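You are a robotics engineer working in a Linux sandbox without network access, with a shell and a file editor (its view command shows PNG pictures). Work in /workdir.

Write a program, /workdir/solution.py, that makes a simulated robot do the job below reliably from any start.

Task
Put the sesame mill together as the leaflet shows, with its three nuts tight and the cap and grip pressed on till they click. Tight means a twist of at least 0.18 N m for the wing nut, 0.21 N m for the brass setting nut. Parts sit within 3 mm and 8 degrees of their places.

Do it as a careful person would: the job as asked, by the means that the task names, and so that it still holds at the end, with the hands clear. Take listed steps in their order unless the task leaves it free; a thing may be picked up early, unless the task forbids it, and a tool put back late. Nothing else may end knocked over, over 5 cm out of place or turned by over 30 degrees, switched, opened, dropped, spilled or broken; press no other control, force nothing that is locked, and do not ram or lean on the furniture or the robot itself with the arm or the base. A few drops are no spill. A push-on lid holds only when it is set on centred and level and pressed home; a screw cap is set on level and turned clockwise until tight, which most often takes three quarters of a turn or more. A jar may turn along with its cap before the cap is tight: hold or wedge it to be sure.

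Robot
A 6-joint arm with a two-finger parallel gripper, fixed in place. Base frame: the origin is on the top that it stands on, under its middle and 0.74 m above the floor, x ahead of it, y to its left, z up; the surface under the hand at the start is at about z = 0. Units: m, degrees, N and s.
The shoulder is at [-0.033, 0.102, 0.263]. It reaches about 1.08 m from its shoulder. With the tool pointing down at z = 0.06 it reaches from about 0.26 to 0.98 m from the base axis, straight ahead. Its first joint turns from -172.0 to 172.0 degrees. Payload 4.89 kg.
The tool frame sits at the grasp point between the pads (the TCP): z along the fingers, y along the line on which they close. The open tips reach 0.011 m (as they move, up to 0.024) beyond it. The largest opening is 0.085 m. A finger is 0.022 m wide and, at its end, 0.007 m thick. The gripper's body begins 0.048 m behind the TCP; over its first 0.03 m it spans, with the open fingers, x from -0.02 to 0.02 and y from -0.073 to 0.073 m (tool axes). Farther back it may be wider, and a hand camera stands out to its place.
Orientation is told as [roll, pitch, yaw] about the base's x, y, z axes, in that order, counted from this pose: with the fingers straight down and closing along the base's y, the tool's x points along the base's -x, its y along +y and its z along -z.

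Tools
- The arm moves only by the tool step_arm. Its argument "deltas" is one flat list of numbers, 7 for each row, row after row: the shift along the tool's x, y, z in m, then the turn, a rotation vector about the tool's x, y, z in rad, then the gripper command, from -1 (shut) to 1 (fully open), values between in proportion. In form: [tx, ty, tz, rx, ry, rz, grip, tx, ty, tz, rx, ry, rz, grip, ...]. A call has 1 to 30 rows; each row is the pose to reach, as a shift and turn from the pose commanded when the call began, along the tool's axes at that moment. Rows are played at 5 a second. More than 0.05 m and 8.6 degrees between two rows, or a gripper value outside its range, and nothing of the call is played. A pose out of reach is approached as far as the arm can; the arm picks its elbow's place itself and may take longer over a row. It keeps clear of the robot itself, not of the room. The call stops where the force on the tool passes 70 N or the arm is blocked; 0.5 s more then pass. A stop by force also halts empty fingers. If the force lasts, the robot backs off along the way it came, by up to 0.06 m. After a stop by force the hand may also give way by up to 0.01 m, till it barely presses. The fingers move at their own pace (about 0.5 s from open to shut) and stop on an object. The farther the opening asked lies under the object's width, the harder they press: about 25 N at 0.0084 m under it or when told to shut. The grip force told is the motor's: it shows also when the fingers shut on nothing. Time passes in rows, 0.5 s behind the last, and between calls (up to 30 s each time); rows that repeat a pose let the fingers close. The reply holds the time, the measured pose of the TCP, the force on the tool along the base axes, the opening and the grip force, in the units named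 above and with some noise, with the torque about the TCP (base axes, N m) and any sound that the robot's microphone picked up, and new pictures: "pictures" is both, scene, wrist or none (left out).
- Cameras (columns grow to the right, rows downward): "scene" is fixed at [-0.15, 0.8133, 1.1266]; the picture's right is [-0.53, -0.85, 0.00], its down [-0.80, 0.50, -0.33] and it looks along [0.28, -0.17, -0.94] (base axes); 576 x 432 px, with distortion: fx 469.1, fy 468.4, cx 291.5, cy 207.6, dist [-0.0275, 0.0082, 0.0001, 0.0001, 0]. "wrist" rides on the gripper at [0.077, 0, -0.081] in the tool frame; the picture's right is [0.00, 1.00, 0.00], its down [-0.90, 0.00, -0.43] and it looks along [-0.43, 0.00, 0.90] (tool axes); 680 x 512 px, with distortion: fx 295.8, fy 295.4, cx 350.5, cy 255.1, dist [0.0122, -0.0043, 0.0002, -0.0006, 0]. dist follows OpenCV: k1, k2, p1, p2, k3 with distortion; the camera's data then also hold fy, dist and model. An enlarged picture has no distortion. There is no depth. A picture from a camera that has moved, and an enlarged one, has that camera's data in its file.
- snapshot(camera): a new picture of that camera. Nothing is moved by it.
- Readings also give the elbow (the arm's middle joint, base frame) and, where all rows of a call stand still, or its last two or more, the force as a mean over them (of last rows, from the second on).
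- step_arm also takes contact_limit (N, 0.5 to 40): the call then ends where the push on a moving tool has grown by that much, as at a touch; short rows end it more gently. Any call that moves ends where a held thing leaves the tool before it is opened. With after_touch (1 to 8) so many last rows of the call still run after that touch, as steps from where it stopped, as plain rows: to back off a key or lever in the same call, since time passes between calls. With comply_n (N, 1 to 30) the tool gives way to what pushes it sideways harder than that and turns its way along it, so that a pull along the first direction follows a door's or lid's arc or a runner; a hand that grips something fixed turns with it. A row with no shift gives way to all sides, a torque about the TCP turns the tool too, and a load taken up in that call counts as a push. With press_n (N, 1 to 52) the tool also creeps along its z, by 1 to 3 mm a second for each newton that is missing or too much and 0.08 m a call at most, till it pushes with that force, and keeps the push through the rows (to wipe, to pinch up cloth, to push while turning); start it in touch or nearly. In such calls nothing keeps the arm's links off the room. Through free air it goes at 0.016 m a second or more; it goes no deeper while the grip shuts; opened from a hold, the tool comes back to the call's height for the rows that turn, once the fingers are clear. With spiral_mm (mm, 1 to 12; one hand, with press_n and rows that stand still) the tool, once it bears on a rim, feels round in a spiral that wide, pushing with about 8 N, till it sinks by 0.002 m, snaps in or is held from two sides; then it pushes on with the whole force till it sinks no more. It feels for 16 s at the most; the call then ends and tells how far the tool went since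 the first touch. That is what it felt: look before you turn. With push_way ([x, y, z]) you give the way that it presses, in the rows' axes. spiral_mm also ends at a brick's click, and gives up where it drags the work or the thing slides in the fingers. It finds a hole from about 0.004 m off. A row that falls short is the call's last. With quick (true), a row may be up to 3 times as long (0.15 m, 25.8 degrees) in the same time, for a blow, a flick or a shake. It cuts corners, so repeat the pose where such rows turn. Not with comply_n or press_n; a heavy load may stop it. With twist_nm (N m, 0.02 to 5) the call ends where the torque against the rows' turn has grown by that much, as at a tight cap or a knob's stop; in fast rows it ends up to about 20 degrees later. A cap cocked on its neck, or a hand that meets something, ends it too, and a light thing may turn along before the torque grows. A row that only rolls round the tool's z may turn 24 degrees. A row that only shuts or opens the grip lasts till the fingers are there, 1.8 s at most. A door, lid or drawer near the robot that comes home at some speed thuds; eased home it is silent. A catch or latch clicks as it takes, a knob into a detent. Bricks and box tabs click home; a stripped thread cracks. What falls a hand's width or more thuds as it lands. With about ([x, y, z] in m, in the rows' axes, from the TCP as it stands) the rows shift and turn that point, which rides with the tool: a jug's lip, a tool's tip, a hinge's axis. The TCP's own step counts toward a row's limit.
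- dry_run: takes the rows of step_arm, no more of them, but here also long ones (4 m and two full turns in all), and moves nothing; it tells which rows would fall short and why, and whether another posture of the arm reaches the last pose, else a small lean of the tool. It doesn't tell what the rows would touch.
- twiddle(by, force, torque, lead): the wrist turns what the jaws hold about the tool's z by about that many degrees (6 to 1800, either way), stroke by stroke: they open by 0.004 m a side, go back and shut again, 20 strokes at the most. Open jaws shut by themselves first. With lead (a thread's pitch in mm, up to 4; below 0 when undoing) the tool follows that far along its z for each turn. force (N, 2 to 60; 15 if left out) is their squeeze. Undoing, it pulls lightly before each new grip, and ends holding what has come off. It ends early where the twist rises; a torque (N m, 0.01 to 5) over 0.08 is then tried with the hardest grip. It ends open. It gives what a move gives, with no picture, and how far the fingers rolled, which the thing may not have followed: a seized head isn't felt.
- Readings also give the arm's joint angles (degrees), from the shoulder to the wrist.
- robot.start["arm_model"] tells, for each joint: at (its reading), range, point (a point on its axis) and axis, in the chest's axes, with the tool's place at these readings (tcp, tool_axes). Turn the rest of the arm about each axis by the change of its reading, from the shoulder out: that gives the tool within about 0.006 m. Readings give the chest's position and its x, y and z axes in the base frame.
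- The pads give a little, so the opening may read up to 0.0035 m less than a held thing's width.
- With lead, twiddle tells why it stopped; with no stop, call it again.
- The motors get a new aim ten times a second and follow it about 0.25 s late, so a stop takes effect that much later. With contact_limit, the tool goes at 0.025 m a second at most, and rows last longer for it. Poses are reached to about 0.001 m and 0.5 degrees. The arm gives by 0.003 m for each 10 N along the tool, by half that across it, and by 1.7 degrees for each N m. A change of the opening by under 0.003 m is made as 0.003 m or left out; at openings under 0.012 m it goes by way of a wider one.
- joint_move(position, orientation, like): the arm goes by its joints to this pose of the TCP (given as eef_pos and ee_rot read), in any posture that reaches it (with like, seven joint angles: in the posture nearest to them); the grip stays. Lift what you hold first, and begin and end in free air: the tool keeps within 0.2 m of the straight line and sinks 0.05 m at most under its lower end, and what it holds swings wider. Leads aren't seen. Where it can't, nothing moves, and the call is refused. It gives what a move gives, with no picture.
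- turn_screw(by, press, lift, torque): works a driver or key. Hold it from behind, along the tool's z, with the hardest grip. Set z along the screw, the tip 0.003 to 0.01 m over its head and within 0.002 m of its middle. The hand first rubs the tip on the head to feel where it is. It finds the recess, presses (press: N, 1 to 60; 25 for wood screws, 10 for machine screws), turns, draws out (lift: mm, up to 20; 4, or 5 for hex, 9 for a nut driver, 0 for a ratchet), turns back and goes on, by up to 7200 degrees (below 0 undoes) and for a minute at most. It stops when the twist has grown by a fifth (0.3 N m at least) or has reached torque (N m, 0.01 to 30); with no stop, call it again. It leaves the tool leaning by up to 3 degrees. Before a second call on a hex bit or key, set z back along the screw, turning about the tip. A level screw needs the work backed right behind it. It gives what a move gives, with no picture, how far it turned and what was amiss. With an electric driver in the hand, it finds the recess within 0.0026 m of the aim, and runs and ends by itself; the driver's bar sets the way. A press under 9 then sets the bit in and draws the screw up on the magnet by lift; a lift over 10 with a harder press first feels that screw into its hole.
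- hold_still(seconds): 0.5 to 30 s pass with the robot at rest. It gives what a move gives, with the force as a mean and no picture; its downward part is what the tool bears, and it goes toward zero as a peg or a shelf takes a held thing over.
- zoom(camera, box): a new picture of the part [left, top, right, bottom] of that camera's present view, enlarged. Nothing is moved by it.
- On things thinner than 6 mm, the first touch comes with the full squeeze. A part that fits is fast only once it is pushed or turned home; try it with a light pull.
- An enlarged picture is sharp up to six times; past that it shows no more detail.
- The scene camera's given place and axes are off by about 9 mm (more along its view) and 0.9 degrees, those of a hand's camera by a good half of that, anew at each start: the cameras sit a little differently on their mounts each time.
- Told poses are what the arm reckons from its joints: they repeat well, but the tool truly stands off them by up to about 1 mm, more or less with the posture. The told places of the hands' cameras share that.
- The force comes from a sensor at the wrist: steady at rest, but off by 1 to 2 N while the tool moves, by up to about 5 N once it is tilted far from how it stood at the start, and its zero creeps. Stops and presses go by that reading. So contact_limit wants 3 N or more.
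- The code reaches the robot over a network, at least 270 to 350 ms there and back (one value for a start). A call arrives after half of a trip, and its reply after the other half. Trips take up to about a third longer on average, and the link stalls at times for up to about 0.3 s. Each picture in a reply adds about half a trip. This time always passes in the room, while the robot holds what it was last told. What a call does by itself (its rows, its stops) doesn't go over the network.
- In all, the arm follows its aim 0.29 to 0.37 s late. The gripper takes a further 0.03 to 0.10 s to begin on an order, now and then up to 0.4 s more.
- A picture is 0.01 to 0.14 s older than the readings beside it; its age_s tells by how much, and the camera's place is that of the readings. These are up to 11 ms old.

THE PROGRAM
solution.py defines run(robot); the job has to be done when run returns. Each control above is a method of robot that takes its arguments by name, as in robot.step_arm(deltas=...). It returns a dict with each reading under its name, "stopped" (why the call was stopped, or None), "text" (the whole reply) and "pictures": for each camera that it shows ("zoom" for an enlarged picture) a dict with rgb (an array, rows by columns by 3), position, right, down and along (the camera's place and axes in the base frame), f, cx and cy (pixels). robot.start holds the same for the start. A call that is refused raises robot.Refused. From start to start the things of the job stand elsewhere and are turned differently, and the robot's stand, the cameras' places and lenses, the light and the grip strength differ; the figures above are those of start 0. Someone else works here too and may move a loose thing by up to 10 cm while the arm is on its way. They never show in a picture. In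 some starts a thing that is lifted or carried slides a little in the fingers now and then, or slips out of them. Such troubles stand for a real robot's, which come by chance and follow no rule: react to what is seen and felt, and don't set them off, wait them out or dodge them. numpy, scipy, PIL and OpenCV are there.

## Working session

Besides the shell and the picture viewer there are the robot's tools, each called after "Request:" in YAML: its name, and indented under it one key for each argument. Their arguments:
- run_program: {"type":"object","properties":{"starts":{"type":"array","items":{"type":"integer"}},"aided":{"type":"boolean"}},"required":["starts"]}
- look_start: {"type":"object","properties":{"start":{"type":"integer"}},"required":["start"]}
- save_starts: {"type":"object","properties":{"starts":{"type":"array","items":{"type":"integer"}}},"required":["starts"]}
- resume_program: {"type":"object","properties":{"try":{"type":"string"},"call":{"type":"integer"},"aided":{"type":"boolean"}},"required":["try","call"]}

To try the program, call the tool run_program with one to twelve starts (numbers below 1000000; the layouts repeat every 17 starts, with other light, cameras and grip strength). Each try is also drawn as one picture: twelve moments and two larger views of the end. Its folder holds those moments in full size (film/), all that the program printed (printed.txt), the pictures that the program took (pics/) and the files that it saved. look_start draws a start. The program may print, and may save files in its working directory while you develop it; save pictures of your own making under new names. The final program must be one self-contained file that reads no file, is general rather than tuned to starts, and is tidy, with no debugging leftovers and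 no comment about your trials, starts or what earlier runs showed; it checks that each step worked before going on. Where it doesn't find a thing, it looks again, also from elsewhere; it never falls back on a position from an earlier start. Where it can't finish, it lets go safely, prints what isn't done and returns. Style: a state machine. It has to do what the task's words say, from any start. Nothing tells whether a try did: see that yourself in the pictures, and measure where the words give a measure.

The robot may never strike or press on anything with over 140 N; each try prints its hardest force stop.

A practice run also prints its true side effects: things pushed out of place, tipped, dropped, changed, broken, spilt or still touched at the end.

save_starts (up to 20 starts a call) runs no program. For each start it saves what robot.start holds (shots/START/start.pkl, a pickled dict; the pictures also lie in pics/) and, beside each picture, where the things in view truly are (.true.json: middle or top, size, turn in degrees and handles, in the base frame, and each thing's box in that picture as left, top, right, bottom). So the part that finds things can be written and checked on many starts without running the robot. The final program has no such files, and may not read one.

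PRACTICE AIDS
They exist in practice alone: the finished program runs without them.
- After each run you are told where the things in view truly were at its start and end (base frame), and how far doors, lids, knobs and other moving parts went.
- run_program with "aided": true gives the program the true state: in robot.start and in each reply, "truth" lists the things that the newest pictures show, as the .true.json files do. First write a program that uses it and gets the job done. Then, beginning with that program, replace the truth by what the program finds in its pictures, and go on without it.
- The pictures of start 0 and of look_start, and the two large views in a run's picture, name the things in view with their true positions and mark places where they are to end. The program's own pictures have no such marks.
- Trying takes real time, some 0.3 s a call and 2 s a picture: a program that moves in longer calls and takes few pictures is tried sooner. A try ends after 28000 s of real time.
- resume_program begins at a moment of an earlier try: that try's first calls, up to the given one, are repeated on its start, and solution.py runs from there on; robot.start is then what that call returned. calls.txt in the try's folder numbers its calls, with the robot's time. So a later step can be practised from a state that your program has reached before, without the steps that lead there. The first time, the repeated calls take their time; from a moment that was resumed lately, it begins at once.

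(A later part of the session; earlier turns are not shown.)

```bash
cd /workdir && cat src/d_scene.py
```

```text
# ---------------------------------------------------------------- the bench

def green_spots(rgb, camera, focal, centre):
    """Where on the table the large green patches of a picture lie, the largest first."""
    red, green, blue = cv2.split(cv2.GaussianBlur(rgb, (0, 0), 1).astype(np.float32) + 4)
    mask = ((green > 1.3 * red) & (green > 1.03 * blue)).astype(np.uint8)
    _, _, stats, middles = cv2.connectedComponentsWithStats(cv2.morphologyEx(mask, cv2.MORPH_OPEN, np.ones((3, 3))))
    spots = []
    for area, middle in sorted(zip(stats[1:, cv2.CC_STAT_AREA], map(tuple, middles[1:])), reverse=True):
        ray = camera[:3, :3] @ (*((middle - centre) / focal), 1)
        depth = (35 - camera[2, 3]) / min(ray[2], -1e-3)
        spot = camera[:3, 3] + depth * ray
        if area * (depth / focal) ** 2 > 2500 and 250 < length(spot[:2]) < 1000:
            spots.append(spot)
    return spots


def calibrate(views, mill):
    """The mill's pose and the camera's true mount, from pictures of the mill at different turns of the wrist."""
    marks = np.array([(x, y, DECK_TOP) for x in (-45, 55) for y in (-80, 80)])
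    pixels = [view.project(carry(fit([view], MILL, mill, 24, 3, rise=5)[0], marks)) for view in views]
    leeway = np.array([20, 20, 0.02, 5, 6, 6, 6, 1, 1, 1])

    def model(n):
        return shift(*n[:3]) @ mill @ turn(z=n[3]), CAMERA_MOUNT @ shift(*n[4:7]) @ turn(*n[7:])

    def residuals(n):
        pose, mount = model(n)
        return np.r_[np.ravel([view.project(carry(pose, marks), mount) - seen for view, seen in zip(views, pixels)]),
                     n / leeway]

    rough = least_squares(residuals, np.zeros(10), loss='soft_l1', f_scale=2).x
    for view in views:
        view.mount = model(rough)[1]
    numbers, share = refine(views, MILL, lambda n: model(rough + n), leeway, (2.5, 1.5, 0.8, 0.6))
    return *model(rough + numbers), share


def leaflet_shape():
    """A board that leans back; its frame lies at the middle of its front edge."""
    shape = Shape(3.0)
    for z in range(0, 265, 15):
        shape.block(z / 2, 193, -210, 210, z, z + 15)
    return shape


LEAFLET = leaflet_shape()
# Where a loose part may come to lie, in the mill's frame: the height, and the ranges of x and y.
TABLE = 0.0, (-380, 300), (-520, 520)
FLOORS = [TABLE, (PLATE_TOP, (-124, 64), (-60, 60)), (DECK_TOP, (-50, 58), (-DECK_SIDE, DECK_SIDE))]
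# The room in front of the plate that the drawer and the hand need.
DRAWER_LANE = Shape(3.0).block(-159, -124, -30, 30, 7, 200).block(-195, -124, -45, 45, 17, 200)


def find_leaflet(view, mill, table_tint):
    """Where the leaflet stands behind the mill: the place with paper within its outline and wood round it."""
    rim = [(y, 8) for y in range(-195, 196, 15)] + [(y, z) for y in (-202, 202) for z in range(15, 90, 10)]
    within = np.array([(0.6 * z, y, z) for y, z in rim])
    without = np.array([(-8, y, 0) if z == 8 else (0.6 * z, y * 1.1, z) for y, z in rim])
    shifts = np.stack(np.meshgrid(np.arange(70, 300, 6), np.arange(-240, 240, 8), 0), -1).reshape(-1, 1, 3)

    def paper(points, yaw):
        tints = view.tints(carry(mill, carry(turn(z=yaw), points) + shifts)) - table_tint
        return np.nan_to_num(np.clip((tints[..., 1] - tints[..., 0]) / 0.22 - 1, -1, 1)).sum(1)

    yaws = np.arange(-20, 21, 2)
    scores = np.array([paper(within, yaw) - paper(without, yaw) for yaw in yaws])
    turned, shifted = np.unravel_index(scores.argmax(), scores.shape)
    return mill @ upright(*shifts[shifted, 0], yaws[turned])


class Bench:
    """What is known of where things are, and the looking that finds it out."""

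    def __init__(self, arm, parts):
        self.arm, self.parts = arm, parts
        self.mill = self.leaflet = self.table_tint = None

    def solids(self, but=None):
        return [(MILL, self.mill)] + [(part.shape, part.pose) for part in self.parts
                                      if part is not but and part.pose is not None]

    def cloud(self, but=None):
        """Points on all that the hand must not touch."""
        slope = [(z / 2 - 6, y, z) for y in range(-220, 221, 10) for z in range(0, 271, 10)]
        return np.vstack([carry(self.leaflet, slope)] + [carry(pose, shape.cloud) for shape, pose in self.solids(but)])

    def way_out(self, part):
        """The level shift that takes a part clear of the deck's overhang."""
        x, y, z = carry(inverse(self.mill) @ part.pose, part.shape.cloud).T
        under = np.max(DECK_SIDE + 6 - np.abs(y[(np.abs(x - 4) < 59) & (z < 46)]), initial=0.0)
        return self.mill[:3, 1] * np.sign(y.mean()) * (under if under < 40 else 0.0)

    def in_lane(self, part):
        return DRAWER_LANE.distance(carry(inverse(self.mill) @ part.pose, part.shape.cloud)) < 0

    def coloured_like(self, part, views, points, slack):
        """Whether these points have the part's colour, as far as the pictures show it."""
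        tint = median_tint(views, points, 0.4) if len(points) else None
        return tint is None or colour_miss(tint - self.table_tint, part.colour) <= slack

    def confirm(self, part):
        """Measures a loose part from near by; tells whether it stands about where it was."""
        view = self.arm.look(part.middle(), part.radius + 12)
        pose, share = fit([view], part.shape, part.pose, 6, 4, self.solids(but=part))
        DEBUG('confirm', part, view, part.pose, pose, (pose - part.pose)[:3, 3], share)
        if share > part.least_share:
            part.pose = pose
        return share > part.least_share

    def rise(self, height=TRAVEL_HEIGHT):
        """The commanded pose, raised to this height if it is lower."""
        return within_reach(shift(z=max(height - self.arm.aim[2, 3], 0)) @ self.arm.aim)

    def look_down(self, point, yaw, height, radius=None):
        """A picture of a place from above it, or from as near there as the hand has room."""
        stand = within_reach(hand_at((*point[:2], height), yaw))
        while abs(posture(stand)[1]) > ROLL_LIMIT - 10:
            stand = stand @ turn(z=20)
        goals = [self.rise(), stand] if self.leaflet is None else waypoints(self.arm.aim, self.clear_stand(stand))
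        self.arm.go(*goals, roughly=True, opening=FULL_OPENING, rest=2)
        return self.arm.look(None if radius is None else point, radius)

    def clear_stand(self, stand):
        """The pose, moved up and toward the mill's front till nothing is near the hand."""
        cloud = self.cloud()
        for _ in range(20):
            if (reachable(stand) and free_space(stand, FULL_OPENING, cloud) > 15
                    and carry(inverse(self.mill), stand[:3, 3])[0] < 200):
                return stand
            stand = within_reach(shift(*(-10 * self.mill[:3, 0] + 15 * UP * (stand[2, 3] < 300))) @ stand)
        return self.rise()

    def mill_guesses(self):
        """Places where the mill may be: what the fixed camera shows first, then all round the robot."""
        picture = self.arm.robot.snapshot(camera='scene')['pictures']['scene']
        yield from green_spots(picture['rgb'], camera_pose(picture), picture['f'],
                               np.array([picture['cx'], picture['cy']]))[:3]
        for angle in (0, 35, -35, 70, -70):
            self.arm.go(self.rise(380))
            view = self.look_down(heading(bearing(self.arm.pose[:3, 3]) + angle) * 550, 0, 380)
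            yield from green_spots(view.rgb, view.camera, view.focal, view.centre)[:2]

    def find_mill(self):
        for guess in self.mill_guesses():
            self.arm.go(self.rise(340))
            view = self.look_down(guess, bearing(guess) - 60, 340, 230)
            plan = Plan([view], shift(*guess[:2]), (-260, 260), (-260, 260), 2.0)
            for pose in plan.matches(MILL, shift(), 2):
                pose, share = fit([view], MILL, pose, 6, 2, rise=8)
                if share > 0.5 and self.measure_mill(shift(z=-pose[2, 3]) @ pose):
                    return
        raise Setback('the mill is not to be seen')

    def measure_mill(self, mill):
        """Fixes the mill's pose and the camera's mount from several sides; tells whether the pictures agree."""
        middle, views = carry(mill, (-15, 0, 60)), []
        above = carry(mill, (0, 0, 235))
        straight = posture(hand_at(above, 0))[0]
        offsets = {150: (0, 0, 0), 90: (-50, 70, 0), 30: (-70, 0, 0),
                   -30: (0, 0, -50), -90: (-50, -70, 0), -150: (0, 0, 0)}
        stands = [hand_at(above, straight + angle) @ shift(*offset) for angle, offset in offsets.items()]
        stands.append(hand_at(carry(mill, (-110, 0, 230)), yaw_of(mill), 25, yaw_of(mill)))
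        for stand in stands:
            self.arm.go(stand, rest=3)
            views.append(self.arm.look(middle, 100))
        self.mill, self.arm.mount, share = calibrate(views, mill)
        return share > 0.6

    def survey(self, yaw=0.0):
        """Finds the leaflet and the loose parts that stand upright; gives its pictures of the whole table."""
        places = [(-170, -310), (80, -310), (80, -105), (80, 105), (80, 310), (-170, 310), (-170, 105), (-170, -105)]
        yaw += yaw_of(self.mill)
        views = [self.look_down(carry(self.mill, (*place, 0)), yaw, 300, 175) for place in places]
        if self.leaflet is None:
            table = np.stack(np.meshgrid(np.arange(-280, 90, 10), np.arange(-400, 400, 10), 0), -1).reshape(-1, 3)
            self.table_tint = median_tint(views, carry(self.mill, table))
            view = self.look_down(carry(self.mill, (130, 0, 0)), yaw, 380)
            self.leaflet = find_leaflet(view, self.mill, self.table_tint)
        self.locate(views)
        return views

    def locate(self, views):
        """Gives each loose part, the large ones first, the free place on the table where it matches best."""
        loose, plan = [part for part in self.parts if not part.mounted], Plan(views, self.mill, *TABLE[1:])
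        for part in loose:
            part.pose = None
        for part in sorted(loose, key=lambda part: -part.radius):
            found = best_first(self.matches(part, part.shape, plan, [shift()], 8, 0.0))
            DEBUG_FOUND(part, found)
            if found and found[0].share > 0.55:
                part.pose = found[0].pose

    def matches(self, part, shape, plan, rests, count, colour_slack):
        """Places on a plan that have the part's colour, and its edges as it lies in one of the rests."""
        solids = self.solids(but=part)
        free = plan.free_cells([(LEAFLET, self.leaflet), *solids])
        for pose in [pose for rest in rests for pose in plan.matches(shape, rest, count, free)]:
            middle, body = part.middle(pose), carry(pose, part.shape.body)
            views = sorted(plan.views, key=lambda view: length(view.project(middle) - view.size / 2))[:3]
            views = [view for view in views if view.frames(view.project(middle))]
            top = body[body[:, 2] >= np.quantile(body[:, 2], 0.6)]
            if views and self.coloured_like(part, views, top, colour_slack):
                squat = part.radius < 15 and yaw_period(shape, pose) > shape.period
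                for angle in (0, 90) if squat else (0,):
                    yield match(views, shape, turned_about(middle, 0, 0, angle) @ pose, 1 + part.radius / 12, solids)

    def matches_near(self, part, views, middle, reach, count, cell):
        """The part's matches within reach of a place, on the table or on the mill and whichever way up."""
        found, middle = [], carry(inverse(self.mill), middle)
        for z, *ranges in FLOORS:
            xs, ys = (np.clip(span, mean - reach, mean + reach) for span, mean in zip(ranges, middle))
            if np.ptp(xs) and np.ptp(ys):
                plan = Plan(views, raised(self.mill, z), xs, ys, cell, part.radius)
                found += self.matches(part, part.shape.whole, plan, part.rests, count, 0.2)
        return best_first(found)

    def search(self, part, middle):
        """Looks for a part round a place, from two sides."""
        yaw = posture(hand_at((*middle[:2], 300), 0))[0]
        self.hunt(part, [self.look_down(middle, yaw + side, 300, 175) for side in (-45, 45)], middle, 170)

    def hunt(self, part, views, middle, reach):
        """Examines the places that look most like the part in these pictures, till one of them holds it."""
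        part.pose, tried = None, []
        found = self.matches_near(part, views, middle, reach, 4, 1.0)
        DEBUG_FOUND(part, found)
        for guess in [part.middle(guess.pose) for guess in found if guess.share > part.least_share - 0.1]:
            if part.pose is None and len(tried) < 3 and all(length((guess - old)[:2]) > part.radius for old in tried):
                tried.append(guess)
                part.pose = self.examine(part, guess)

    def examine(self, part, middle):
        """How the part lies at this place, seen from near by and three sides; None if it isn't there."""
        yaw, height = posture(hand_at(middle, 0))[0], middle[2] + 95 + part.radius / 2
        views = [self.look_down(middle, yaw + side, height, part.radius + 22) for side in (120, 0, -120)]
        return self.judge(part, views, middle)

    def judge(self, part, views, middle):
        """The pose that explains these pictures best: flat on a floor or, if that fits far better, propped up."""
        found = self.matches_near(part, views, middle, 8 + part.radius / 4, 1, max(0.5, part.radius / 50))
        DEBUG_FOUND(part, found)
        if not found:
            return None
        if part.kind == 'drawer':  # its upside-down outline matches when it stands, too
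            found = [flat for flat in found if tilt_of(flat.pose) < 20 and flat.merit > 0.7 * found[0].merit] or found
        solids = self.solids(but=part)
        flat, best = max(((flat, match(views, part.shape.whole, flat.pose, 1, solids, rise=5, sway=10))
                          for flat in found[:2]), key=lambda pair: pair[1].merit)
        if best.merit < 1.3 * found[0].merit:
            best = found[0]
        elif length(swing_between(best.pose[2, :3], flat.pose[2, :3])) < 5:
            best = best._replace(pose=flat.pose)
        DEBUG('examine', part, views[1], found[0].pose, best.pose, [found[0].merit, best.merit], best.share)
        return best.pose if best.share > part.least_share + 0.04 and best.merit > 0.1 else None

    def face_mill(self, side):
        """Goes to where the camera sees the mill aslant from the front, this far to its left."""
        yaw = yaw_of(self.mill)
        stand = hand_at(carry(self.mill, (-110, side, 215)), yaw, 25, yaw)
        if apart(self.arm.aim, stand) > 1:
            self.arm.go(self.rise(215), stand, opening=FULL_OPENING, rest=3)

    def off_seat(self, part, seat):
        """Measures how far a part in the mill is from its seat, along the way it goes in; None if it isn't there."""
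        self.face_mill(part.seat[1, 3])
        out = -self.mill[:3, 0] if part.kind == 'drawer' else UP
        view = self.arm.look(part.middle(seat) + 6 * out, part.radius + 14)
        solids = self.solids(but=part)
        poses = [shift(*(out * off)) @ seat @ stance for stance in part.stances for off in np.arange(-1, 20, 0.7)]
        pose = max(poses, key=lambda pose: edge_score(view, part.shape, pose, solids))

        def model(n):
            return shift(*(n[:3] + out * n[3])) @ pose @ turn(z=n[4]), None

        numbers, share = refine([view], part.shape, model, (0.1, 0.1, 0.1, 1.0, 5 if part.shape.period else 0.01),
                                solids=solids)
        pose = model(numbers)[0]
        DEBUG('seated', part, view, seat, pose, np.r_[(pose - seat)[:3, 3], yaw_of(inverse(seat) @ pose)], share)
        body = carry(pose, part.shape.body)
        if (share < part.least_share or edge_score(view, part.shape, pose, solids) < part.least_share / 2
                or not self.coloured_like(part, [view], body[~view.hidden(body, solids)], 0.2)):
            return None
        part.pose = pose
        return (pose - seat)[:3, 3] @ out
```

```bash
cd /workdir && cat src/e_parts.py src/f_hand.py
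```

```text
# ---------------------------------------------------------------- the parts

ANY_SIDE, BY_THE_SIDES, BY_THE_ENDS = range(0, 360, 15), (90, 270), (0, 180)
OFF_THE_FLATS = [angle + half for angle in range(-45, 46, 15) for half in (0, 180)]


class Hold(NamedTuple):
    """A way to grip a part: tool is in the part's frame, width lies between the pads, a low cost is better."""
    tool: np.ndarray
    width: float
    cost: float

    @property
    def opening(self):
        return min(max(self.width + 11, 16), FULL_OPENING)

    def corners(self):
        """The corners of the hand, shut on the part and open, in the tool frame."""
        return np.vstack([hand_shape(round(gap)).corners for gap in (self.width, self.opening)]).reshape(-1, 3)


def clasps(width, floor, sides, leans=(0,), spot=(0, 0), cost=0.0):
    """Holds that close on a spot of a part from these sides, with no corner of a finger lower than floor.

    A lean over 0 raises the camera's side of the hand. Earlier leans are better.
    """
    def tips(lean):
        height = floor + 9 * np.sin(np.radians(abs(lean))) + abs(lean) / 25
        return shift(-lean / 12, 0, height) @ FINGERS_DOWN @ turn(y=lean)

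    return [Hold(shift(*spot) @ turn(z=side - 90) @ tips(lean) @ shift(z=-tip_reach(width)), width, cost + 3 * rank)
            for rank, lean in enumerate(leans) for side in sides]


def drawer_holds():
    by_the_box = [clasps(52, 12, BY_THE_SIDES, (0, 15), (x, 0), abs(x) / 10) for x in (0, -15, 15, 28)]
    by_a_wall = [clasps(4, 22, BY_THE_SIDES, (0, 15), (x, y), 6 + abs(x) / 10) for x in (0, -25) for y in (-24, 24)]
    return sum(by_the_box + by_a_wall, clasps(14, 16, BY_THE_SIDES, (0, 15), (-61, 0), 8))


def hopper_holds():
    """They pinch its sloping wall."""
    wall, tips = shift(32, 0, 20) @ turn(y=45), FINGERS_DOWN @ shift(z=-tip_reach(2))
    return [Hold(turn(z=side) @ wall @ turn(z=half) @ tips, 3, 0) for side in ANY_SIDE for half in (-90, 90)]


def ring_holds(width, leans):
    """Low holds, and high ones for a ring that stands against the mill's plate."""
    return clasps(width, 1.5, ANY_SIDE, leans) + clasps(width, PLATE_TOP + 0.5, ANY_SIDE, (0, -10, 10), cost=15)


HOLDS = {
    'drawer': drawer_holds(),
    'bush': ring_holds(16, (30, 0, -20)),
    'disc': clasps(56, 1.3, OFF_THE_FLATS, (30, 0, -20)) + clasps(50, 1.3, BY_THE_SIDES, (0, -20), cost=4),
    'runner': clasps(20, 35, ANY_SIDE, (0, 20, -20)),
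    'housing': clasps(44, 32.5, ANY_SIDE, (30, 0, -20)),
    'spacer': ring_holds(16, (0, 15, 26, -20)),
    'wing nut': clasps(14, 2, BY_THE_SIDES, (0, 15, -15, 26)) + clasps(34, 10, BY_THE_ENDS, (0, 15, -15), cost=12),
    'hopper': hopper_holds(),
    'crank': (clasps(28, 1.5, BY_THE_SIDES, (0, 15, -15)) + clasps(14, 1.5, BY_THE_SIDES, (0, 15, -15), (32, 0), 9)
              + clasps(14, 1.5, BY_THE_SIDES, (0, 15, -15), (46, 0), 12)),
    'collar': clasps(22, 1.3, ANY_SIDE, (0, 15, -15, 26, -26)),
    'nut': ring_holds(32, (0, 15, -15, -26)),
    'cap': ring_holds(16, (0, 15, -15, -26)),
    'grip': clasps(27, 14, ANY_SIDE, (0, 15, -15, 26, -26))}


def pinches(width, z, x=0.0, sides=range(0, 180, 30)):
    """Places where the pads can meet a part from two sides: frames that close along their y, and the width."""
    return [(upright(x, 0, z, side), width) for side in sides]


def end_pinches(height, x, y):
    return [(shift(x, y, height / 2) @ turn(x=90), height)]


PINCHES = {
    'drawer': (sum((pinches(52, z, x, [0]) for x in (-30, 0, 30) for z in (8, 26)), [])
               + end_pinches(34, 0, -20) + end_pinches(34, 0, 20)),
    'bush': pinches(16, 6.5), 'spacer': pinches(16, 6), 'collar': pinches(22, 4), 'cap': pinches(16, 5),
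    'disc': pinches(50, 6, sides=[0]) + pinches(56, 6, sides=range(30, 151, 30)),
    'runner': pinches(20, 25) + pinches(20, 45) + pinches(56, 6),
    'housing': pinches(70, 20) + pinches(44, 38),
    'wing nut': pinches(34, 14, sides=[90]) + end_pinches(18.5, 0, 0),
    'hopper': pinches(51, 6),
    'crank': pinches(28, 6, 0, [0]) + pinches(14, 6, 32, [0]) + end_pinches(12, 0, -10) + end_pinches(12, 0, 10),
    'nut': pinches(32, 9),
    'grip': pinches(27, 26) + pinches(21, 7)}
COLOURS = {'drawer': 'wood', 'grip': 'wood', 'bush': 'brass', 'nut': 'brass', 'housing': 'red', 'cap': 'red',
           'collar': 'blue'}
# The share of its edges that a close picture of a part has to show; wood and bright metal have soft ones.
LEAST_SHARES = {'drawer': 0.33, 'grip': 0.33, 'hopper': 0.33, 'crank': 0.38}


class Thread(NamedTuple):
    pitch: float
    travel: float  # how far over its seat the nut first takes the thread
    tight: float  # the twist in N m that it is given


THREADS = {'wing nut': Thread(1.0, 6.0, 0.31), 'nut': Thread(1.25, 7.5, 0.33)}
SNAP_TRAVEL = {'cap': 1.0, 'grip': 1.4}
# How far a part may stand turned from its seat; the runner sets where the crank points.
MOST_ASKEW = {'disc': 5.0, 'runner': 2.0}
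# The ways in which a part may stand turned on its seat; the crank droops till its nut is tight.
STANCES = {'wing nut': [turn(z=angle) for angle in range(-90, 90, 6)],
           'disc': [turn(z=angle) for angle in range(-90, 90, 6)],
           'runner': [turn(z=angle) for angle in range(-30, 30, 5)],
           'crank': [turn(y=angle) for angle in range(0, 15, 2)]}

# The other ways in which a part may lie after a fall; a plain ring is the same either way up.
ON_SIDE, ON_OTHER_SIDE, ON_HEAD = turn(x=90), turn(x=-90), turn(x=180)
TUMBLES = {'drawer': [ON_SIDE, ON_OTHER_SIDE, ON_HEAD, turn(y=90)],
           'bush': [ON_SIDE], 'spacer': [ON_SIDE], 'collar': [ON_SIDE],
           'disc': [ON_SIDE @ turn(z=roll) for roll in (0, 45, 90, 135)] + [ON_HEAD],
           'runner': [turn(x=110)],
           'housing': [ON_SIDE @ turn(z=roll) for roll in (-20, 0, 20)] + [turn(x=137), ON_HEAD],
           'wing nut': [ON_SIDE @ turn(z=roll) for roll in (-18, 18)] + [turn(x=120)],
           'hopper': [turn(x=58), ON_HEAD],
           'crank': [turn(y=2.8) @ ON_SIDE, turn(y=2.8) @ ON_OTHER_SIDE, turn(y=-8) @ ON_HEAD],
           'nut': [ON_SIDE, ON_HEAD],
           'cap': [ON_SIDE, turn(x=139), ON_HEAD],
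           'grip': [turn(x=83), turn(x=146), ON_HEAD]}


class Part:
    """One part: where it belongs in the mill's frame, and where it is now in the base frame."""

    def __init__(self, name, kind, seat, entry):
        self.name, self.kind, self.seat = name, kind, seat
        self.entry = entry  # height of its foot where it first meets the mill
        self.shape, self.holds, self.colour = SHAPES[kind], HOLDS[kind], COLOURS.get(kind, 'grey')
        self.thread = THREADS.get(kind)
        self.travel = self.thread.travel if self.thread else SNAP_TRAVEL.get(kind, 0.0)
        self.stances = STANCES.get(kind, [turn()])
        surface = np.vstack([self.shape.cloud, self.shape.points])
        self.rests = [raised(rest, -carry(rest, surface)[:, 2].min()) for rest in [turn(), *TUMBLES[kind]]]
        self.height = self.shape.bounds[1][2]
        self.least_share = LEAST_SHARES.get(kind, 0.48)
        self.pose, self.steps = None, 0
        self.mounted, self.fastened, self.done = False, not self.travel, False

    def middle(self, pose=None):
        return carry(self.pose if pose is None else pose, self.shape.middle)

    @property
    def radius(self):
        return length(np.subtract(*self.shape.bounds)) / 2

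    def foot(self):
        return carry(self.pose, self.shape.cloud)[:, 2].min()

    def pinch_holds(self):
        """Holds with level jaws and any lean, whichever way up the part lies; a shallow one costs more."""
        for frame, width in PINCHES[self.kind]:
            at = self.pose @ frame
            slope = abs(at[2, 1])
            if slope < 0.27:
                level = hand_at(at[:3, 3] - UP * slope * width / 2, bearing(at[:3, 1]) - 90)
                width *= np.sqrt(1 - slope ** 2)
                for half, lean, off, depth in product((0, 180), range(-30, 61, 10), (-6, 0, 6), (1, 3, 6, 10)):
                    tool = level @ turn(z=half) @ turn(y=lean) @ shift(off, 0, depth - tip_reach(width))
                    yield Hold(inverse(self.pose) @ tool, width, 9 / depth + abs(off) / 6 + abs(lean) / 40)


def leaflet_order():
    left, right = shift(y=STUD_OFFSET), shift(y=-STUD_OFFSET)
    return [
        Part('drawer', 'drawer', shift(z=PLATE_TOP), PLATE_TOP + 15),
        Part('brass bush', 'bush', shift(z=DECK_TOP), AXLE_TOP),
        Part('lower disc', 'disc', upright(0, 0, DECK_TOP, 90), AXLE_TOP),
        Part('runner', 'runner', upright(0, 0, 67, 91), AXLE_TOP),
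        Part('housing', 'housing', upright(0, 0, DECK_TOP, 90), AXLE_TOP),
        Part('first spacer', 'spacer', right @ shift(z=62), STUD_TOP),
        Part('second spacer', 'spacer', left @ shift(z=62), STUD_TOP),
        Part('first wing nut', 'wing nut', right @ shift(z=74), STUD_TOP),
        Part('second wing nut', 'wing nut', left @ shift(z=74), STUD_TOP),
        Part('hopper', 'hopper', shift(z=86), AXLE_TOP),
        Part('crank', 'crank', upright(0, 0, 122, -90), AXLE_TOP),
        Part('blue collar', 'collar', shift(z=134), AXLE_TOP),
        Part('brass setting nut', 'nut', shift(z=142), AXLE_TOP),
        Part('axle cap', 'cap', shift(z=160), AXLE_TOP),
        Part('crank grip', 'grip', shift(0, -CRANK_THROW, 134), 146.0)]


# ---------------------------------------------------------------- picking and placing

def twins(pose, period):
    """The poses in which a part with this period looks the same as in this one."""
    return [pose @ turn(z=angle) for angle in range(0, 360, period or 15)]


def best_seat(seats, held, gap, cloud):
    """Of these poses for a held part, the one that leaves the hand most room, and that room."""
    tools = [seat @ inverse(held) for seat in seats]
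    rooms = [room(tool, gap, cloud) for tool in tools]
    best = np.argmax([min(free, 8) - abs(posture(tool)[1]) / 200 for free, tool in zip(rooms, tools)])
    return seats[best], rooms[best]


def approach(tool):
    """Poses from over a hold down to it; the last stretch runs in the plane of the pads."""
    back = UP - tool[2, 1] * tool[:3, 1]
    near = shift(*(back / length(back) * (15 + 10 * abs(tool[2, 1])))) @ tool
    return [raised(near, HOVER - 15), near, tool]


def above_floor(part, holds):
    """Those of the holds in which the hand stays over what the part lies on."""
    floor = part.foot() + 0.4
    return [hold for hold in holds if carry(part.pose @ hold.tool, hold.corners())[:, 2].min() > floor]


# Directions, in the tool frame, that may point up when a part is set down.
SLANTS = np.array([(turn(y=-lean) @ turn(x=side))[:3, 2] * -1
                   for lean in range(-35, 71, 5) for side in range(-50, 51, 10)])


def landing(part, hold, most_lean=71):
    """The pose over the origin in which a part in this hold is best let go, and what that costs.

    It should be as upright as it can, yet not have far to fall when the hand is just clear of the table.
    """
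    held = inverse(hold.tool)
    ups = np.vstack([held[:3, 2], SLANTS])
    ups = ups[ups[:, 2] < -np.cos(np.radians(most_lean))]
    foot = (carry(held, part.shape.cloud) @ ups.T).min(0)
    lowest = np.minimum(foot, (hold.corners() @ ups.T).min(0) - 1)
    costs = np.degrees(np.arccos(np.clip(ups @ held[:3, 2], -1, 1))) / 6 + (foot - lowest) / 3 + 2 * ups[:, 2]
    best = costs.argmin()
    tool = shift(z=-lowest[best])
    tool[:3, :3] = Rotation.align_vectors([UP], [ups[best]])[0].as_matrix()
    return shift(*-part.middle(tool @ held)[:2]) @ tool @ held, costs[best]


class Hand:
    """Takes parts up and brings them to their places."""

    def __init__(self, arm, bench):
        self.arm, self.bench = arm, bench
        self.hold = self.held = None  # how the part is gripped, and its pose in the tool frame

    def way_to(self, goal):
        level = self.hold is not None and abs(goal[2, 2] - self.arm.aim[2, 2]) < 0.05
        return waypoints(self.arm.aim, goal, level)

    def travel(self, goal, **options):
        self.arm.sync()
        self.arm.go(*self.way_to(goal), rest=2, **options)

    def can_reach(self, tool):
        return self.arm.can_go(*self.way_to(approach(tool)[0]), tool)

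    def plan_hold(self, part, seats):
        """The best hold for taking the part up and setting it on one of seats(hold); None if there is none."""
        cloud, ranked = self.bench.cloud(but=part), []
        for hold in above_floor(part, part.holds):
            tool = part.pose @ hold.tool
            free = room(tool, hold.opening, cloud)
            if free > 0.5:
                ranked.append((hold.cost - min(free, 12) + abs(posture(tool)[1]) / 100, hold))
        for _, hold in sorted(ranked, key=lambda entry: entry[0]):
            if (best_seat(seats(hold), inverse(hold.tool), hold.opening, cloud)[1] > 0.5
                    and self.can_reach(part.pose @ hold.tool)):
                return hold
        return None

    def plan_shift(self, part):
        """The best hold for standing the part upright, or more nearly so, on a free place; None if there is none."""
        cloud, own = self.bench.cloud(but=part), carry(part.pose, part.shape.cloud)
        holds = [hold for hold in above_floor(part, part.pinch_holds())
                 if clearance(part.pose @ hold.tool, hold.width + 3, own) > 0.5
                 and all(clearance(tool, hold.opening, own) > 2 for tool in approach(part.pose @ hold.tool)[1:])]
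        holds += above_floor(part, part.holds) if tilt_of(part.pose) < 20 or part.kind == 'hopper' else []
        for hold in sorted(holds, key=lambda hold: hold.cost + landing(part, hold)[1]):
            if room(part.pose @ hold.tool, hold.opening, cloud) > 1 and self.can_reach(part.pose @ hold.tool):
                return hold
        return None

    def hover(self, part, hold):
        self.travel(approach(part.pose @ hold.tool)[0], opening=hold.opening)

    def grasp(self, part, hold, slack=0.0):
        """Comes down from over the part and shuts the fingers on it; slack is how unsure its width is there."""
        arm = self.arm
        arm.move(*approach(part.pose @ hold.tool), step=8, contact_limit=7, rest=2)
        if length((arm.aim - part.pose @ hold.tool)[:3, 3]) > 1.5:
            raise Setback('the fingers met something beside it')
        self.held = inverse(arm.pose) @ part.pose
        self.held[1, 3] = inverse(hold.tool)[1, 3]
        arm.set_opening(SHUT)
        self.hold = hold._replace(width=np.clip(arm.gap, hold.width - slack, hold.width + slack))
        if not self.holding():
            raise Setback('it is not between the pads')

    def lift(self, part):
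        loose = raised(self.arm.aim, 4)
        clear = shift(*self.bench.way_out(part)) @ loose
        self.arm.go(loose, clear, raised(clear, 12), step=8)

    def holding(self):
        return self.hold is not None and self.hold.width - 2.5 < self.arm.gap < self.hold.width + 2

    def inspect(self, part):
        """Looks how the part sits between the pads; tells whether it still sits about as it was taken."""
        view = self.arm.look(part.middle(self.arm.pose @ self.held), part.radius + 8)
        taken, across = view.tool @ self.held, view.tool[:3, 1]
        along = np.cross(across, UP)
        along /= length(along)
        pivot = carry(view.tool, (0, 0, tip_reach(self.hold.width) - 4))

        def fitted(yaw):
            """From the part turned by yaw: the share of edges that match, its slide along the pads, and its pose."""
            def model(n):
                tilted = turned_about(pivot, *(across * n[3] + UP * (yaw + n[4])))
                return shift(*(along * n[0] + across * n[1] + UP * n[2])) @ tilted @ taken, None

            numbers, share = refine([view], part.shape, model, (1, 0.3, 0.1, 0.3, 1 if part.shape.period else 0.01))
            return share - 0.05 * bool(yaw), abs(numbers[0]), model(numbers)[0]

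        yaws = (0, -3, 3, -6, 6) if part.shape.period and not part.thread else (0,)
        share, slide, pose = max(map(fitted, yaws), key=lambda found: found[0])
        DEBUG('inspect', part, view, taken, pose, np.r_[slide, (pose - taken)[:3, 3], yaw_of(pose @ inverse(taken))], share)
        self.held = inverse(view.tool) @ pose
        return share > part.least_share and slide < (2.5 if part.kind == 'hopper' else 1.2)

    def bring(self, part, goal):
        """Carries the part to this pose in free air."""
        self.travel(goal @ inverse(self.held))
        if not (self.holding() and self.inspect(part)):
            raise Setback('it has moved in the fingers')
        self.arm.land(goal @ inverse(self.held))

    def height_over(self, seat):
        return (self.arm.pose @ self.held)[2, 3] - seat[2, 3]

    def lower(self, seat, limit=10):
        """Lowers the held part toward seat till it bears; tells how far over seat it then is."""
        self.arm.move(raised(self.arm.aim, -self.height_over(seat) - 2.5), step=5, contact_limit=limit, rest=1)
        if not self.holding():
            raise Setback('it has left the fingers')
        return self.height_over(seat)

    def insert(self, part, seat):
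        """Lowers the held part onto seat; where it bears on a rim, it feels round for the way in."""
        arm = self.arm
        for twist in (0, 4, -8, 4):
            if self.lower(seat) < 2:
                return
            if twist and part.shape.period:
                axis = shift(*seat[:3, 3])
                arm.move(axis @ turn(z=twist) @ inverse(axis) @ raised(arm.aim, 1), rest=1)
            arm.play([arm.aim] * 2, press_n=8, spiral_mm=3, push_way=(-arm.aim[2, :3]).tolist())
            DEBUG_NOTE('spiral', part.name, round(self.height_over(seat), 1), arm.reply['text'])
        if self.lower(seat) > 2:
            raise Setback('it does not go down')

    def release(self, part, height):
        """Lets go and rises till the TCP is this high."""
        part.pose = self.arm.pose @ self.held
        self.arm.set_opening(self.hold.opening)
        self.hold = self.held = None
        away = approach(self.arm.aim)[1]
        self.arm.go(away, step=8)
        self.arm.go(within_reach(raised(away, max(height - away[2, 3], 0))), step=25)

    def free_places(self, part, pose, cloud):
        """The pose moved to places on the table, the clearest first, and turned as the part will be in the mill."""
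        mill, period = self.bench.mill, part.shape.period or 15
        places = [carry(mill, spot) for spot in product(range(-200, 41, 30), range(-280, 241, 30), [20])
                  if DRAWER_LANE.distance(np.array([spot])) > part.radius + 10]
        places.sort(key=lambda place: length((place - self.arm.pose[:3, 3])[:2]) / 20
                    - min(length(cloud[:, :2] - place[:2]).min() - part.radius, 70))
        wanted = yaw_of(mill @ part.seat) - yaw_of(pose)
        yaws = sorted(range(0, 360, 15), key=lambda yaw: abs(wrap(yaw - wanted, period)))
        return [upright(*place[:2], 0, yaw) @ pose for place in places[:30] for yaw in yaws]

    def set_down(self, part):
        """Lets go of the held part on a free place of the table, as nearly upright as the hold allows."""
        arm, hold, cloud = self.arm, self.hold, self.bench.cloud(but=part)
        for most_lean in (71, 56, 41, 21):
            for pose in self.free_places(part, landing(part, hold, most_lean)[0], cloud):
                tool = pose @ hold.tool
                if abs(posture(tool)[1]) < 150 and room(tool, hold.opening, cloud) > 8 and self.can_reach(tool):
                    self.travel(raised(tool, HOVER))
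                    arm.move(raised(tool, -1), step=5, contact_limit=5, rest=1)
                    self.release(part, 120)
                    return
        raise Setback('there is no free place to set it down')
```

```bash
cd /workdir && cat src/g_fit.py src/h_job.py
```

```text
# ---------------------------------------------------------------- fastening

FIRM_TWIST = 0.26  # N m; more than either kind of nut has to have


def slide_in(hand, seat):
    """Sets the held drawer on the plate and slides it in as far as seat."""
    arm, start = hand.arm, hand.arm.pose @ hand.held
    arm.move(raised(arm.aim, 0.5 - hand.height_over(seat)), step=5, contact_limit=7, rest=1)
    if not arm.move(shift(*(seat - start)[:2, 3]) @ arm.aim, step=5, contact_limit=9, rest=1):
        raise Setback('it does not enter its slot')
    hand.lower(seat, 5)


def push_home(hand, drawer):
    """Pushes the drawer to its stop, with a finger on either side of its handle."""
    arm, mill = hand.arm, hand.bench.mill

    def behind(x):
        return mill @ shift(x - 58.3, 0, PLATE_TOP + 17) @ FINGERS_DOWN @ turn(y=-20) @ shift(z=-tip_reach(22))

    start = behind((inverse(mill) @ drawer.pose)[0, 3] - 10)
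    hand.travel(raised(start, 50), opening=22)
    if not arm.move(start, step=6, contact_limit=7):
        raise Setback('the fingers met something behind it')
    arm.move(behind(6), step=5, contact_limit=12)
    arm.go(behind(-30), raised(behind(-30), 60), step=15)


def screw(hand, nut, seat):
    """Runs a nut down its thread stroke by stroke, and tightens it; tells whether it is tight."""
    arm, thread, winged = hand.arm, nut.thread, nut.kind == 'wing nut'
    width, foot, yaw = nut.holds[0].width, max(nut.pose[2, 3], seat[2, 3]), yaw_of(nut.pose)
    lean, stroke = (7, 180) if winged else (0, 300)  # leaning keeps the knuckles off the axle

    def stand(yaw):
        toward_axle = bearing((hand.bench.mill - seat)[:3, 3])
        return hand_at((*seat[:2, 3], foot + 7), yaw, lean, toward_axle) @ shift(z=4 - tip_reach(width))

    def wound_back():
        """The place to grip from which the wrist has far to roll; a wing nut is taken between its wings."""
        if winged:
            return min(stand(yaw), stand(yaw + 180), key=lambda tool: abs(posture(tool)[1] + 75))
        return stand(posture(stand(0))[0] + 152)

    def roll(by, per_row, **options):
        parts = np.linspace(0, 1, int(np.ceil(by / per_row)) + 1)[1:]
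        return arm.play([arm.aim @ shift(z=thread.pitch * by * part / 360) @ turn(z=by * part)
                         for part in (*parts, 1)], **options)

    def grip():
        """Takes the nut, and tells the twist that the hand reads when it is free."""
        arm.sync()
        arm.move(wound_back(), step=7, contact_limit=8, rest=1)
        idle = arm.twist
        arm.set_opening(SHUT)
        if abs(arm.gap - width) > 2.5:
            raise Setback('it is not between the pads')
        return idle

    def let_go():
        arm.set_opening(width + 10)
        lift = 20 * winged
        arm.go(raised(arm.aim, lift), raised(wound_back(), lift), rest=1)

    def tighten(idle):
        """Turns on in small steps till the twist is reached, or it proves that the nut still runs free."""
        twists = [0.0]
        while max(twists) < thread.tight and len(twists) < (37 if max(twists) > 0.1 else 11):
            roll(3, 3)
            twists.append(arm.twist - idle)
        DEBUG_NOTE('tighten', nut.name, _, round(foot, 1), np.round(twists, 2), arm.gap)
        return max(twists)

    hand.travel(raised(wound_back(), 25), opening=width + 10)
    snug, twist = False, 0.0
    for _ in range(int((nut.travel + 3) / thread.pitch * 2) + 8):
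        idle, begun = grip(), posture(arm.pose)[1]
        if snug:
            snug, twist = False, tighten(idle)
        else:
            per_row = 12 if foot > seat[2, 3] + 1.5 else 7
            snug = not roll(min(stroke, 29 * per_row, ROLL_LIMIT - 3 - begun), per_row, twist_nm=0.09)
        foot = max(foot - thread.pitch * (posture(arm.pose)[1] - begun) / 360, seat[2, 3])
        yaw = yaw_of(arm.pose @ FINGERS_DOWN)
        if twist > FIRM_TWIST:
            break
        let_go()
    arm.set_opening(width + 12)
    arm.go(raised(arm.aim, 30), step=10)
    return twist > FIRM_TWIST


def press(hand, part, seat):
    """Presses on a part with the shut fingertips, harder and harder till it clicks or the push is at its limit."""
    arm, clicks = hand.arm, hand.arm.clicks
    top = part.pose[2, 3] + part.height
    over = hand_at((*seat[:2, 3], top + 6), yaw_of(hand.bench.mill)) @ shift(z=-tip_reach(SHUT))
    hand.travel(over, opening=SHUT)
    idle = arm.force[2]
    arm.move(raised(over, seat[2, 3] + part.height - top - 12), step=3, contact_limit=4)
    for _ in range(20):
        if arm.force[2] - idle > 52 or arm.clicks > clicks:
            break
        arm.play([raised(arm.aim, -2)] * 2)
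    DEBUG_NOTE('press', part.name, round(arm.force[2] - idle), arm.clicks - clicks, round(arm.pose[2, 3] - tip_reach(0), 1))
    arm.go(raised(over, 20), step=8)


# ---------------------------------------------------------------- the job

class Job:
    """The state machine: each state is a method that returns the next state, or None at the end."""

    MOST_STEPS = 50  # for one part

    def __init__(self, robot):
        self.troubles = Setback, robot.Refused, ValueError  # the last where a picture gives nothing to fit
        self.arm = Arm(robot)
        self.bench = Bench(self.arm, leaflet_order())
        self.hand = Hand(self.arm, self.bench)
        self.part = self.bench.parts[0]
        self.last_seen, self.clicks = None, 0

    def run(self, state=None):
        state = state or self.find_mill
        while state is not None:
            DEBUG_STATE(self, state)
            try:
                state = state()
            except self.troubles as trouble:
                print(f'{self.part.name}: {trouble}')
                state = self.recover
            self.part.steps += 1
            if self.part.steps > self.MOST_STEPS:
                state = self.give_up()

    def waiting(self):
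        return [part for part in self.bench.parts if not part.done]

    def seat(self, part):
        """Where the part belongs; the crank follows the runner's hexagon, and the grip the crank's pin."""
        seat, poses = self.bench.mill @ part.seat, {other.kind: other.pose for other in self.bench.parts}
        if part.kind == 'crank':
            return seat @ turn(z=wrap(yaw_of(inverse(seat) @ poses['runner']), 60))
        if part.kind == 'grip':
            return upright(*(self.bench.mill[:3, 3] + heading(yaw_of(poses['crank'])) * CRANK_THROW)[:2], seat[2, 3])
        return seat

    def drop_offs(self, hold):
        """The poses in which the hand may let go of the part, if it has it in this hold."""
        part = self.part
        if part.kind == 'drawer':
            return [self.seat(part) @ shift(x=-74 - hold.tool[0, 3])]
        return twins(raised(self.seat(part), part.travel), 0 if part.thread else part.shape.period)

    def find_mill(self):
        self.bench.find_mill()
        return self.survey

    def survey(self):
        self.bench.survey()
        return self.choose

    def choose(self):
        """Goes on to the next part; before the drawer, to any part that stands in its way."""
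        if not self.waiting():
            return self.finish
        self.part, *later = self.waiting()
        self.last_seen, self.clicks = None, self.arm.clicks
        for part in later if self.part.kind == 'drawer' else []:
            if part.pose is not None and self.bench.in_lane(part) and part.steps < self.MOST_STEPS / 4:
                self.part = part
                return self.set_aside
        if self.part.kind == 'grip':
            return self.measure_crank
        return self.find if self.part.pose is None else self.take

    def measure_crank(self):
        """The crank droops till its nut is tight, so its pin is measured only now, from above."""
        bench = self.bench
        crank = next(part for part in bench.parts if part.kind == 'crank')
        seat, yaw = bench.mill @ crank.seat, yaw_of(bench.mill)
        self.hand.travel(hand_at(carry(bench.mill, (0, -45, 235)), yaw), opening=FULL_OPENING)
        view = self.arm.look(crank.middle(seat), crank.radius + 8)
        pose, share = fit([view], crank.shape, seat, 1, 30, bench.solids(but=crank))
        DEBUG('crank', crank, view, seat, pose, np.r_[(pose - seat)[:3, 3], yaw_of(inverse(seat) @ pose)], share)
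        if share > 0.4:
            crank.pose = pose
        return self.find if self.part.pose is None else self.take

    def find(self):
        """Looks for the part round its last known place, then on its seat, then on the whole table."""
        part, bench = self.part, self.bench
        part.pose, part.mounted, seat = None, False, self.seat(part)
        by_its_seat = self.last_seen is not None and length((self.last_seen - seat[:3, 3])[:2]) < 60
        if self.last_seen is not None and not by_its_seat:
            bench.search(part, self.last_seen)
        if part.pose is None and self.last_seen is not None and bench.off_seat(part, seat) is not None:
            part.mounted = True
            return self.check
        if by_its_seat:
            bench.search(part, self.last_seen)
        if part.pose is None:
            bench.hunt(part, bench.survey(yaw=(40, -40, 90, 0, -90)[part.steps % 5]), bench.mill[:3, 3], 600)
        if part.pose is None:
            raise Setback('it is not to be seen')
        return self.take if part is self.waiting()[0] else self.choose

    def take(self):
        part, hand = self.part, self.hand
        self.last_seen = part.middle()
        hold = hand.plan_hold(part, self.drop_offs) if tilt_of(part.pose) < 20 else None
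        if hold is None:
            return self.set_aside
        hand.hover(part, hold)
        if not self.bench.confirm(part):
            raise Setback('it is no longer where it was')
        hand.grasp(part, hold)
        hand.lift(part)
        return self.put

    def set_aside(self):
        """Stands a part on a free place: one that has fallen over, is in the way or can't be taken where it is."""
        part, hand = self.part, self.hand
        self.last_seen = part.middle()
        hold = hand.plan_shift(part)
        if hold is None:
            raise Setback('the fingers have no room round it')
        hand.hover(part, hold)
        hand.grasp(part, hold, slack=hold.width / 8)
        hand.lift(part)
        hand.set_down(part)
        self.last_seen = part.middle()
        return self.find

    def put(self):
        part, hand = self.part, self.hand
        seat, _ = best_seat(self.drop_offs(hand.hold), hand.held, hand.hold.opening, self.bench.cloud(but=part))
        if part.kind == 'drawer':
            hand.bring(part, self.seat(part) @ shift(-106, 0, 20))
            slide_in(hand, seat)
        else:
            hand.bring(part, raised(seat, part.entry + 5 - seat[2, 3]))
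            hand.insert(part, seat)
        part.mounted = True
        hand.release(part, 215)
        return self.push if part.kind == 'drawer' else self.check

    def check(self):
        """Looks at the part in the mill, and goes on to what it still needs."""
        part, seat = self.part, self.seat(self.part)
        off = self.bench.off_seat(part, seat)
        if off is None:
            part.mounted, self.last_seen = False, seat[:3, 3]
            raise Setback('it is not in its place')
        if part.kind == 'drawer' and off > 2:
            return self.push
        if off < part.travel + 3 and not part.fastened:
            return self.tighten if part.thread else self.press_on
        askew = abs(wrap(yaw_of(inverse(seat) @ part.pose), part.shape.period or 360))
        if off > 3 or askew > MOST_ASKEW.get(part.kind, 360) + part.steps // 15:
            return self.reseat
        part.done = True
        return self.choose

    def reseat(self):
        """Takes hold of a part that hangs over its seat or stands askew on it, and lowers it again."""
        part, hand = self.part, self.hand
        seat = min(self.drop_offs(part.holds[0]), key=lambda seat: length(turn_vector(inverse(seat) @ part.pose)))
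        hold = hand.plan_hold(part, lambda hold: [seat])
        if hold is None:
            raise Setback('the fingers have no room round it')
        hand.hover(part, hold)
        hand.grasp(part, hold)
        over = raised(seat, part.pose[2, 3] + 1.5 - seat[2, 3])
        self.arm.move(over @ inverse(hand.held), step=3, contact_limit=10, rest=1)
        hand.insert(part, seat)
        hand.release(part, 215)
        return self.check

    def push(self):
        push_home(self.hand, self.part)
        return self.check

    def tighten(self):
        part = self.part
        part.fastened = screw(self.hand, part, self.seat(part))
        if not part.fastened:
            raise Setback('it is not tight yet')
        return self.check

    def press_on(self):
        part = self.part
        press(self.hand, part, self.seat(part))
        part.fastened = self.arm.clicks > self.clicks
        if not part.fastened:
            raise Setback('it has not clicked')
        return self.check

    def free_hand(self):
        """Lets go of a held part where it is safe, and lifts the hand clear."""
        part, hand, arm = self.part, self.hand, self.arm
        arm.wait()
        if hand.holding():
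            now = arm.pose @ hand.held
            if now[2, 3] < part.entry - 6 and apart(now, self.seat(part)) < 5:
                part.mounted = True
                hand.release(part, 215)
            else:
                hand.set_down(part)
                self.last_seen = part.middle()
        else:
            if hand.hold is not None:
                self.last_seen, hand.hold = arm.pose[:3, 3], None
            arm.set_opening(min(max(arm.opening, arm.gap + 10), FULL_OPENING))
            arm.move(raised(arm.aim, 15), step=8)
        arm.move(self.bench.rise(), step=25)

    def recover(self):
        self.free_hand()
        if self.bench.leaflet is None:
            return self.find_mill
        return self.check if self.part.mounted else self.find

    def give_up(self):
        try:
            self.free_hand()
        except self.troubles as trouble:
            print(f'The hand could not be cleared: {trouble}')
        print('Not done:', ', '.join(part.name for part in self.waiting()))

    def finish(self):
        self.arm.move(self.bench.rise(300), opening=FULL_OPENING)
        print('The mill is together.')


def run(robot):
    Job(robot).run()
```

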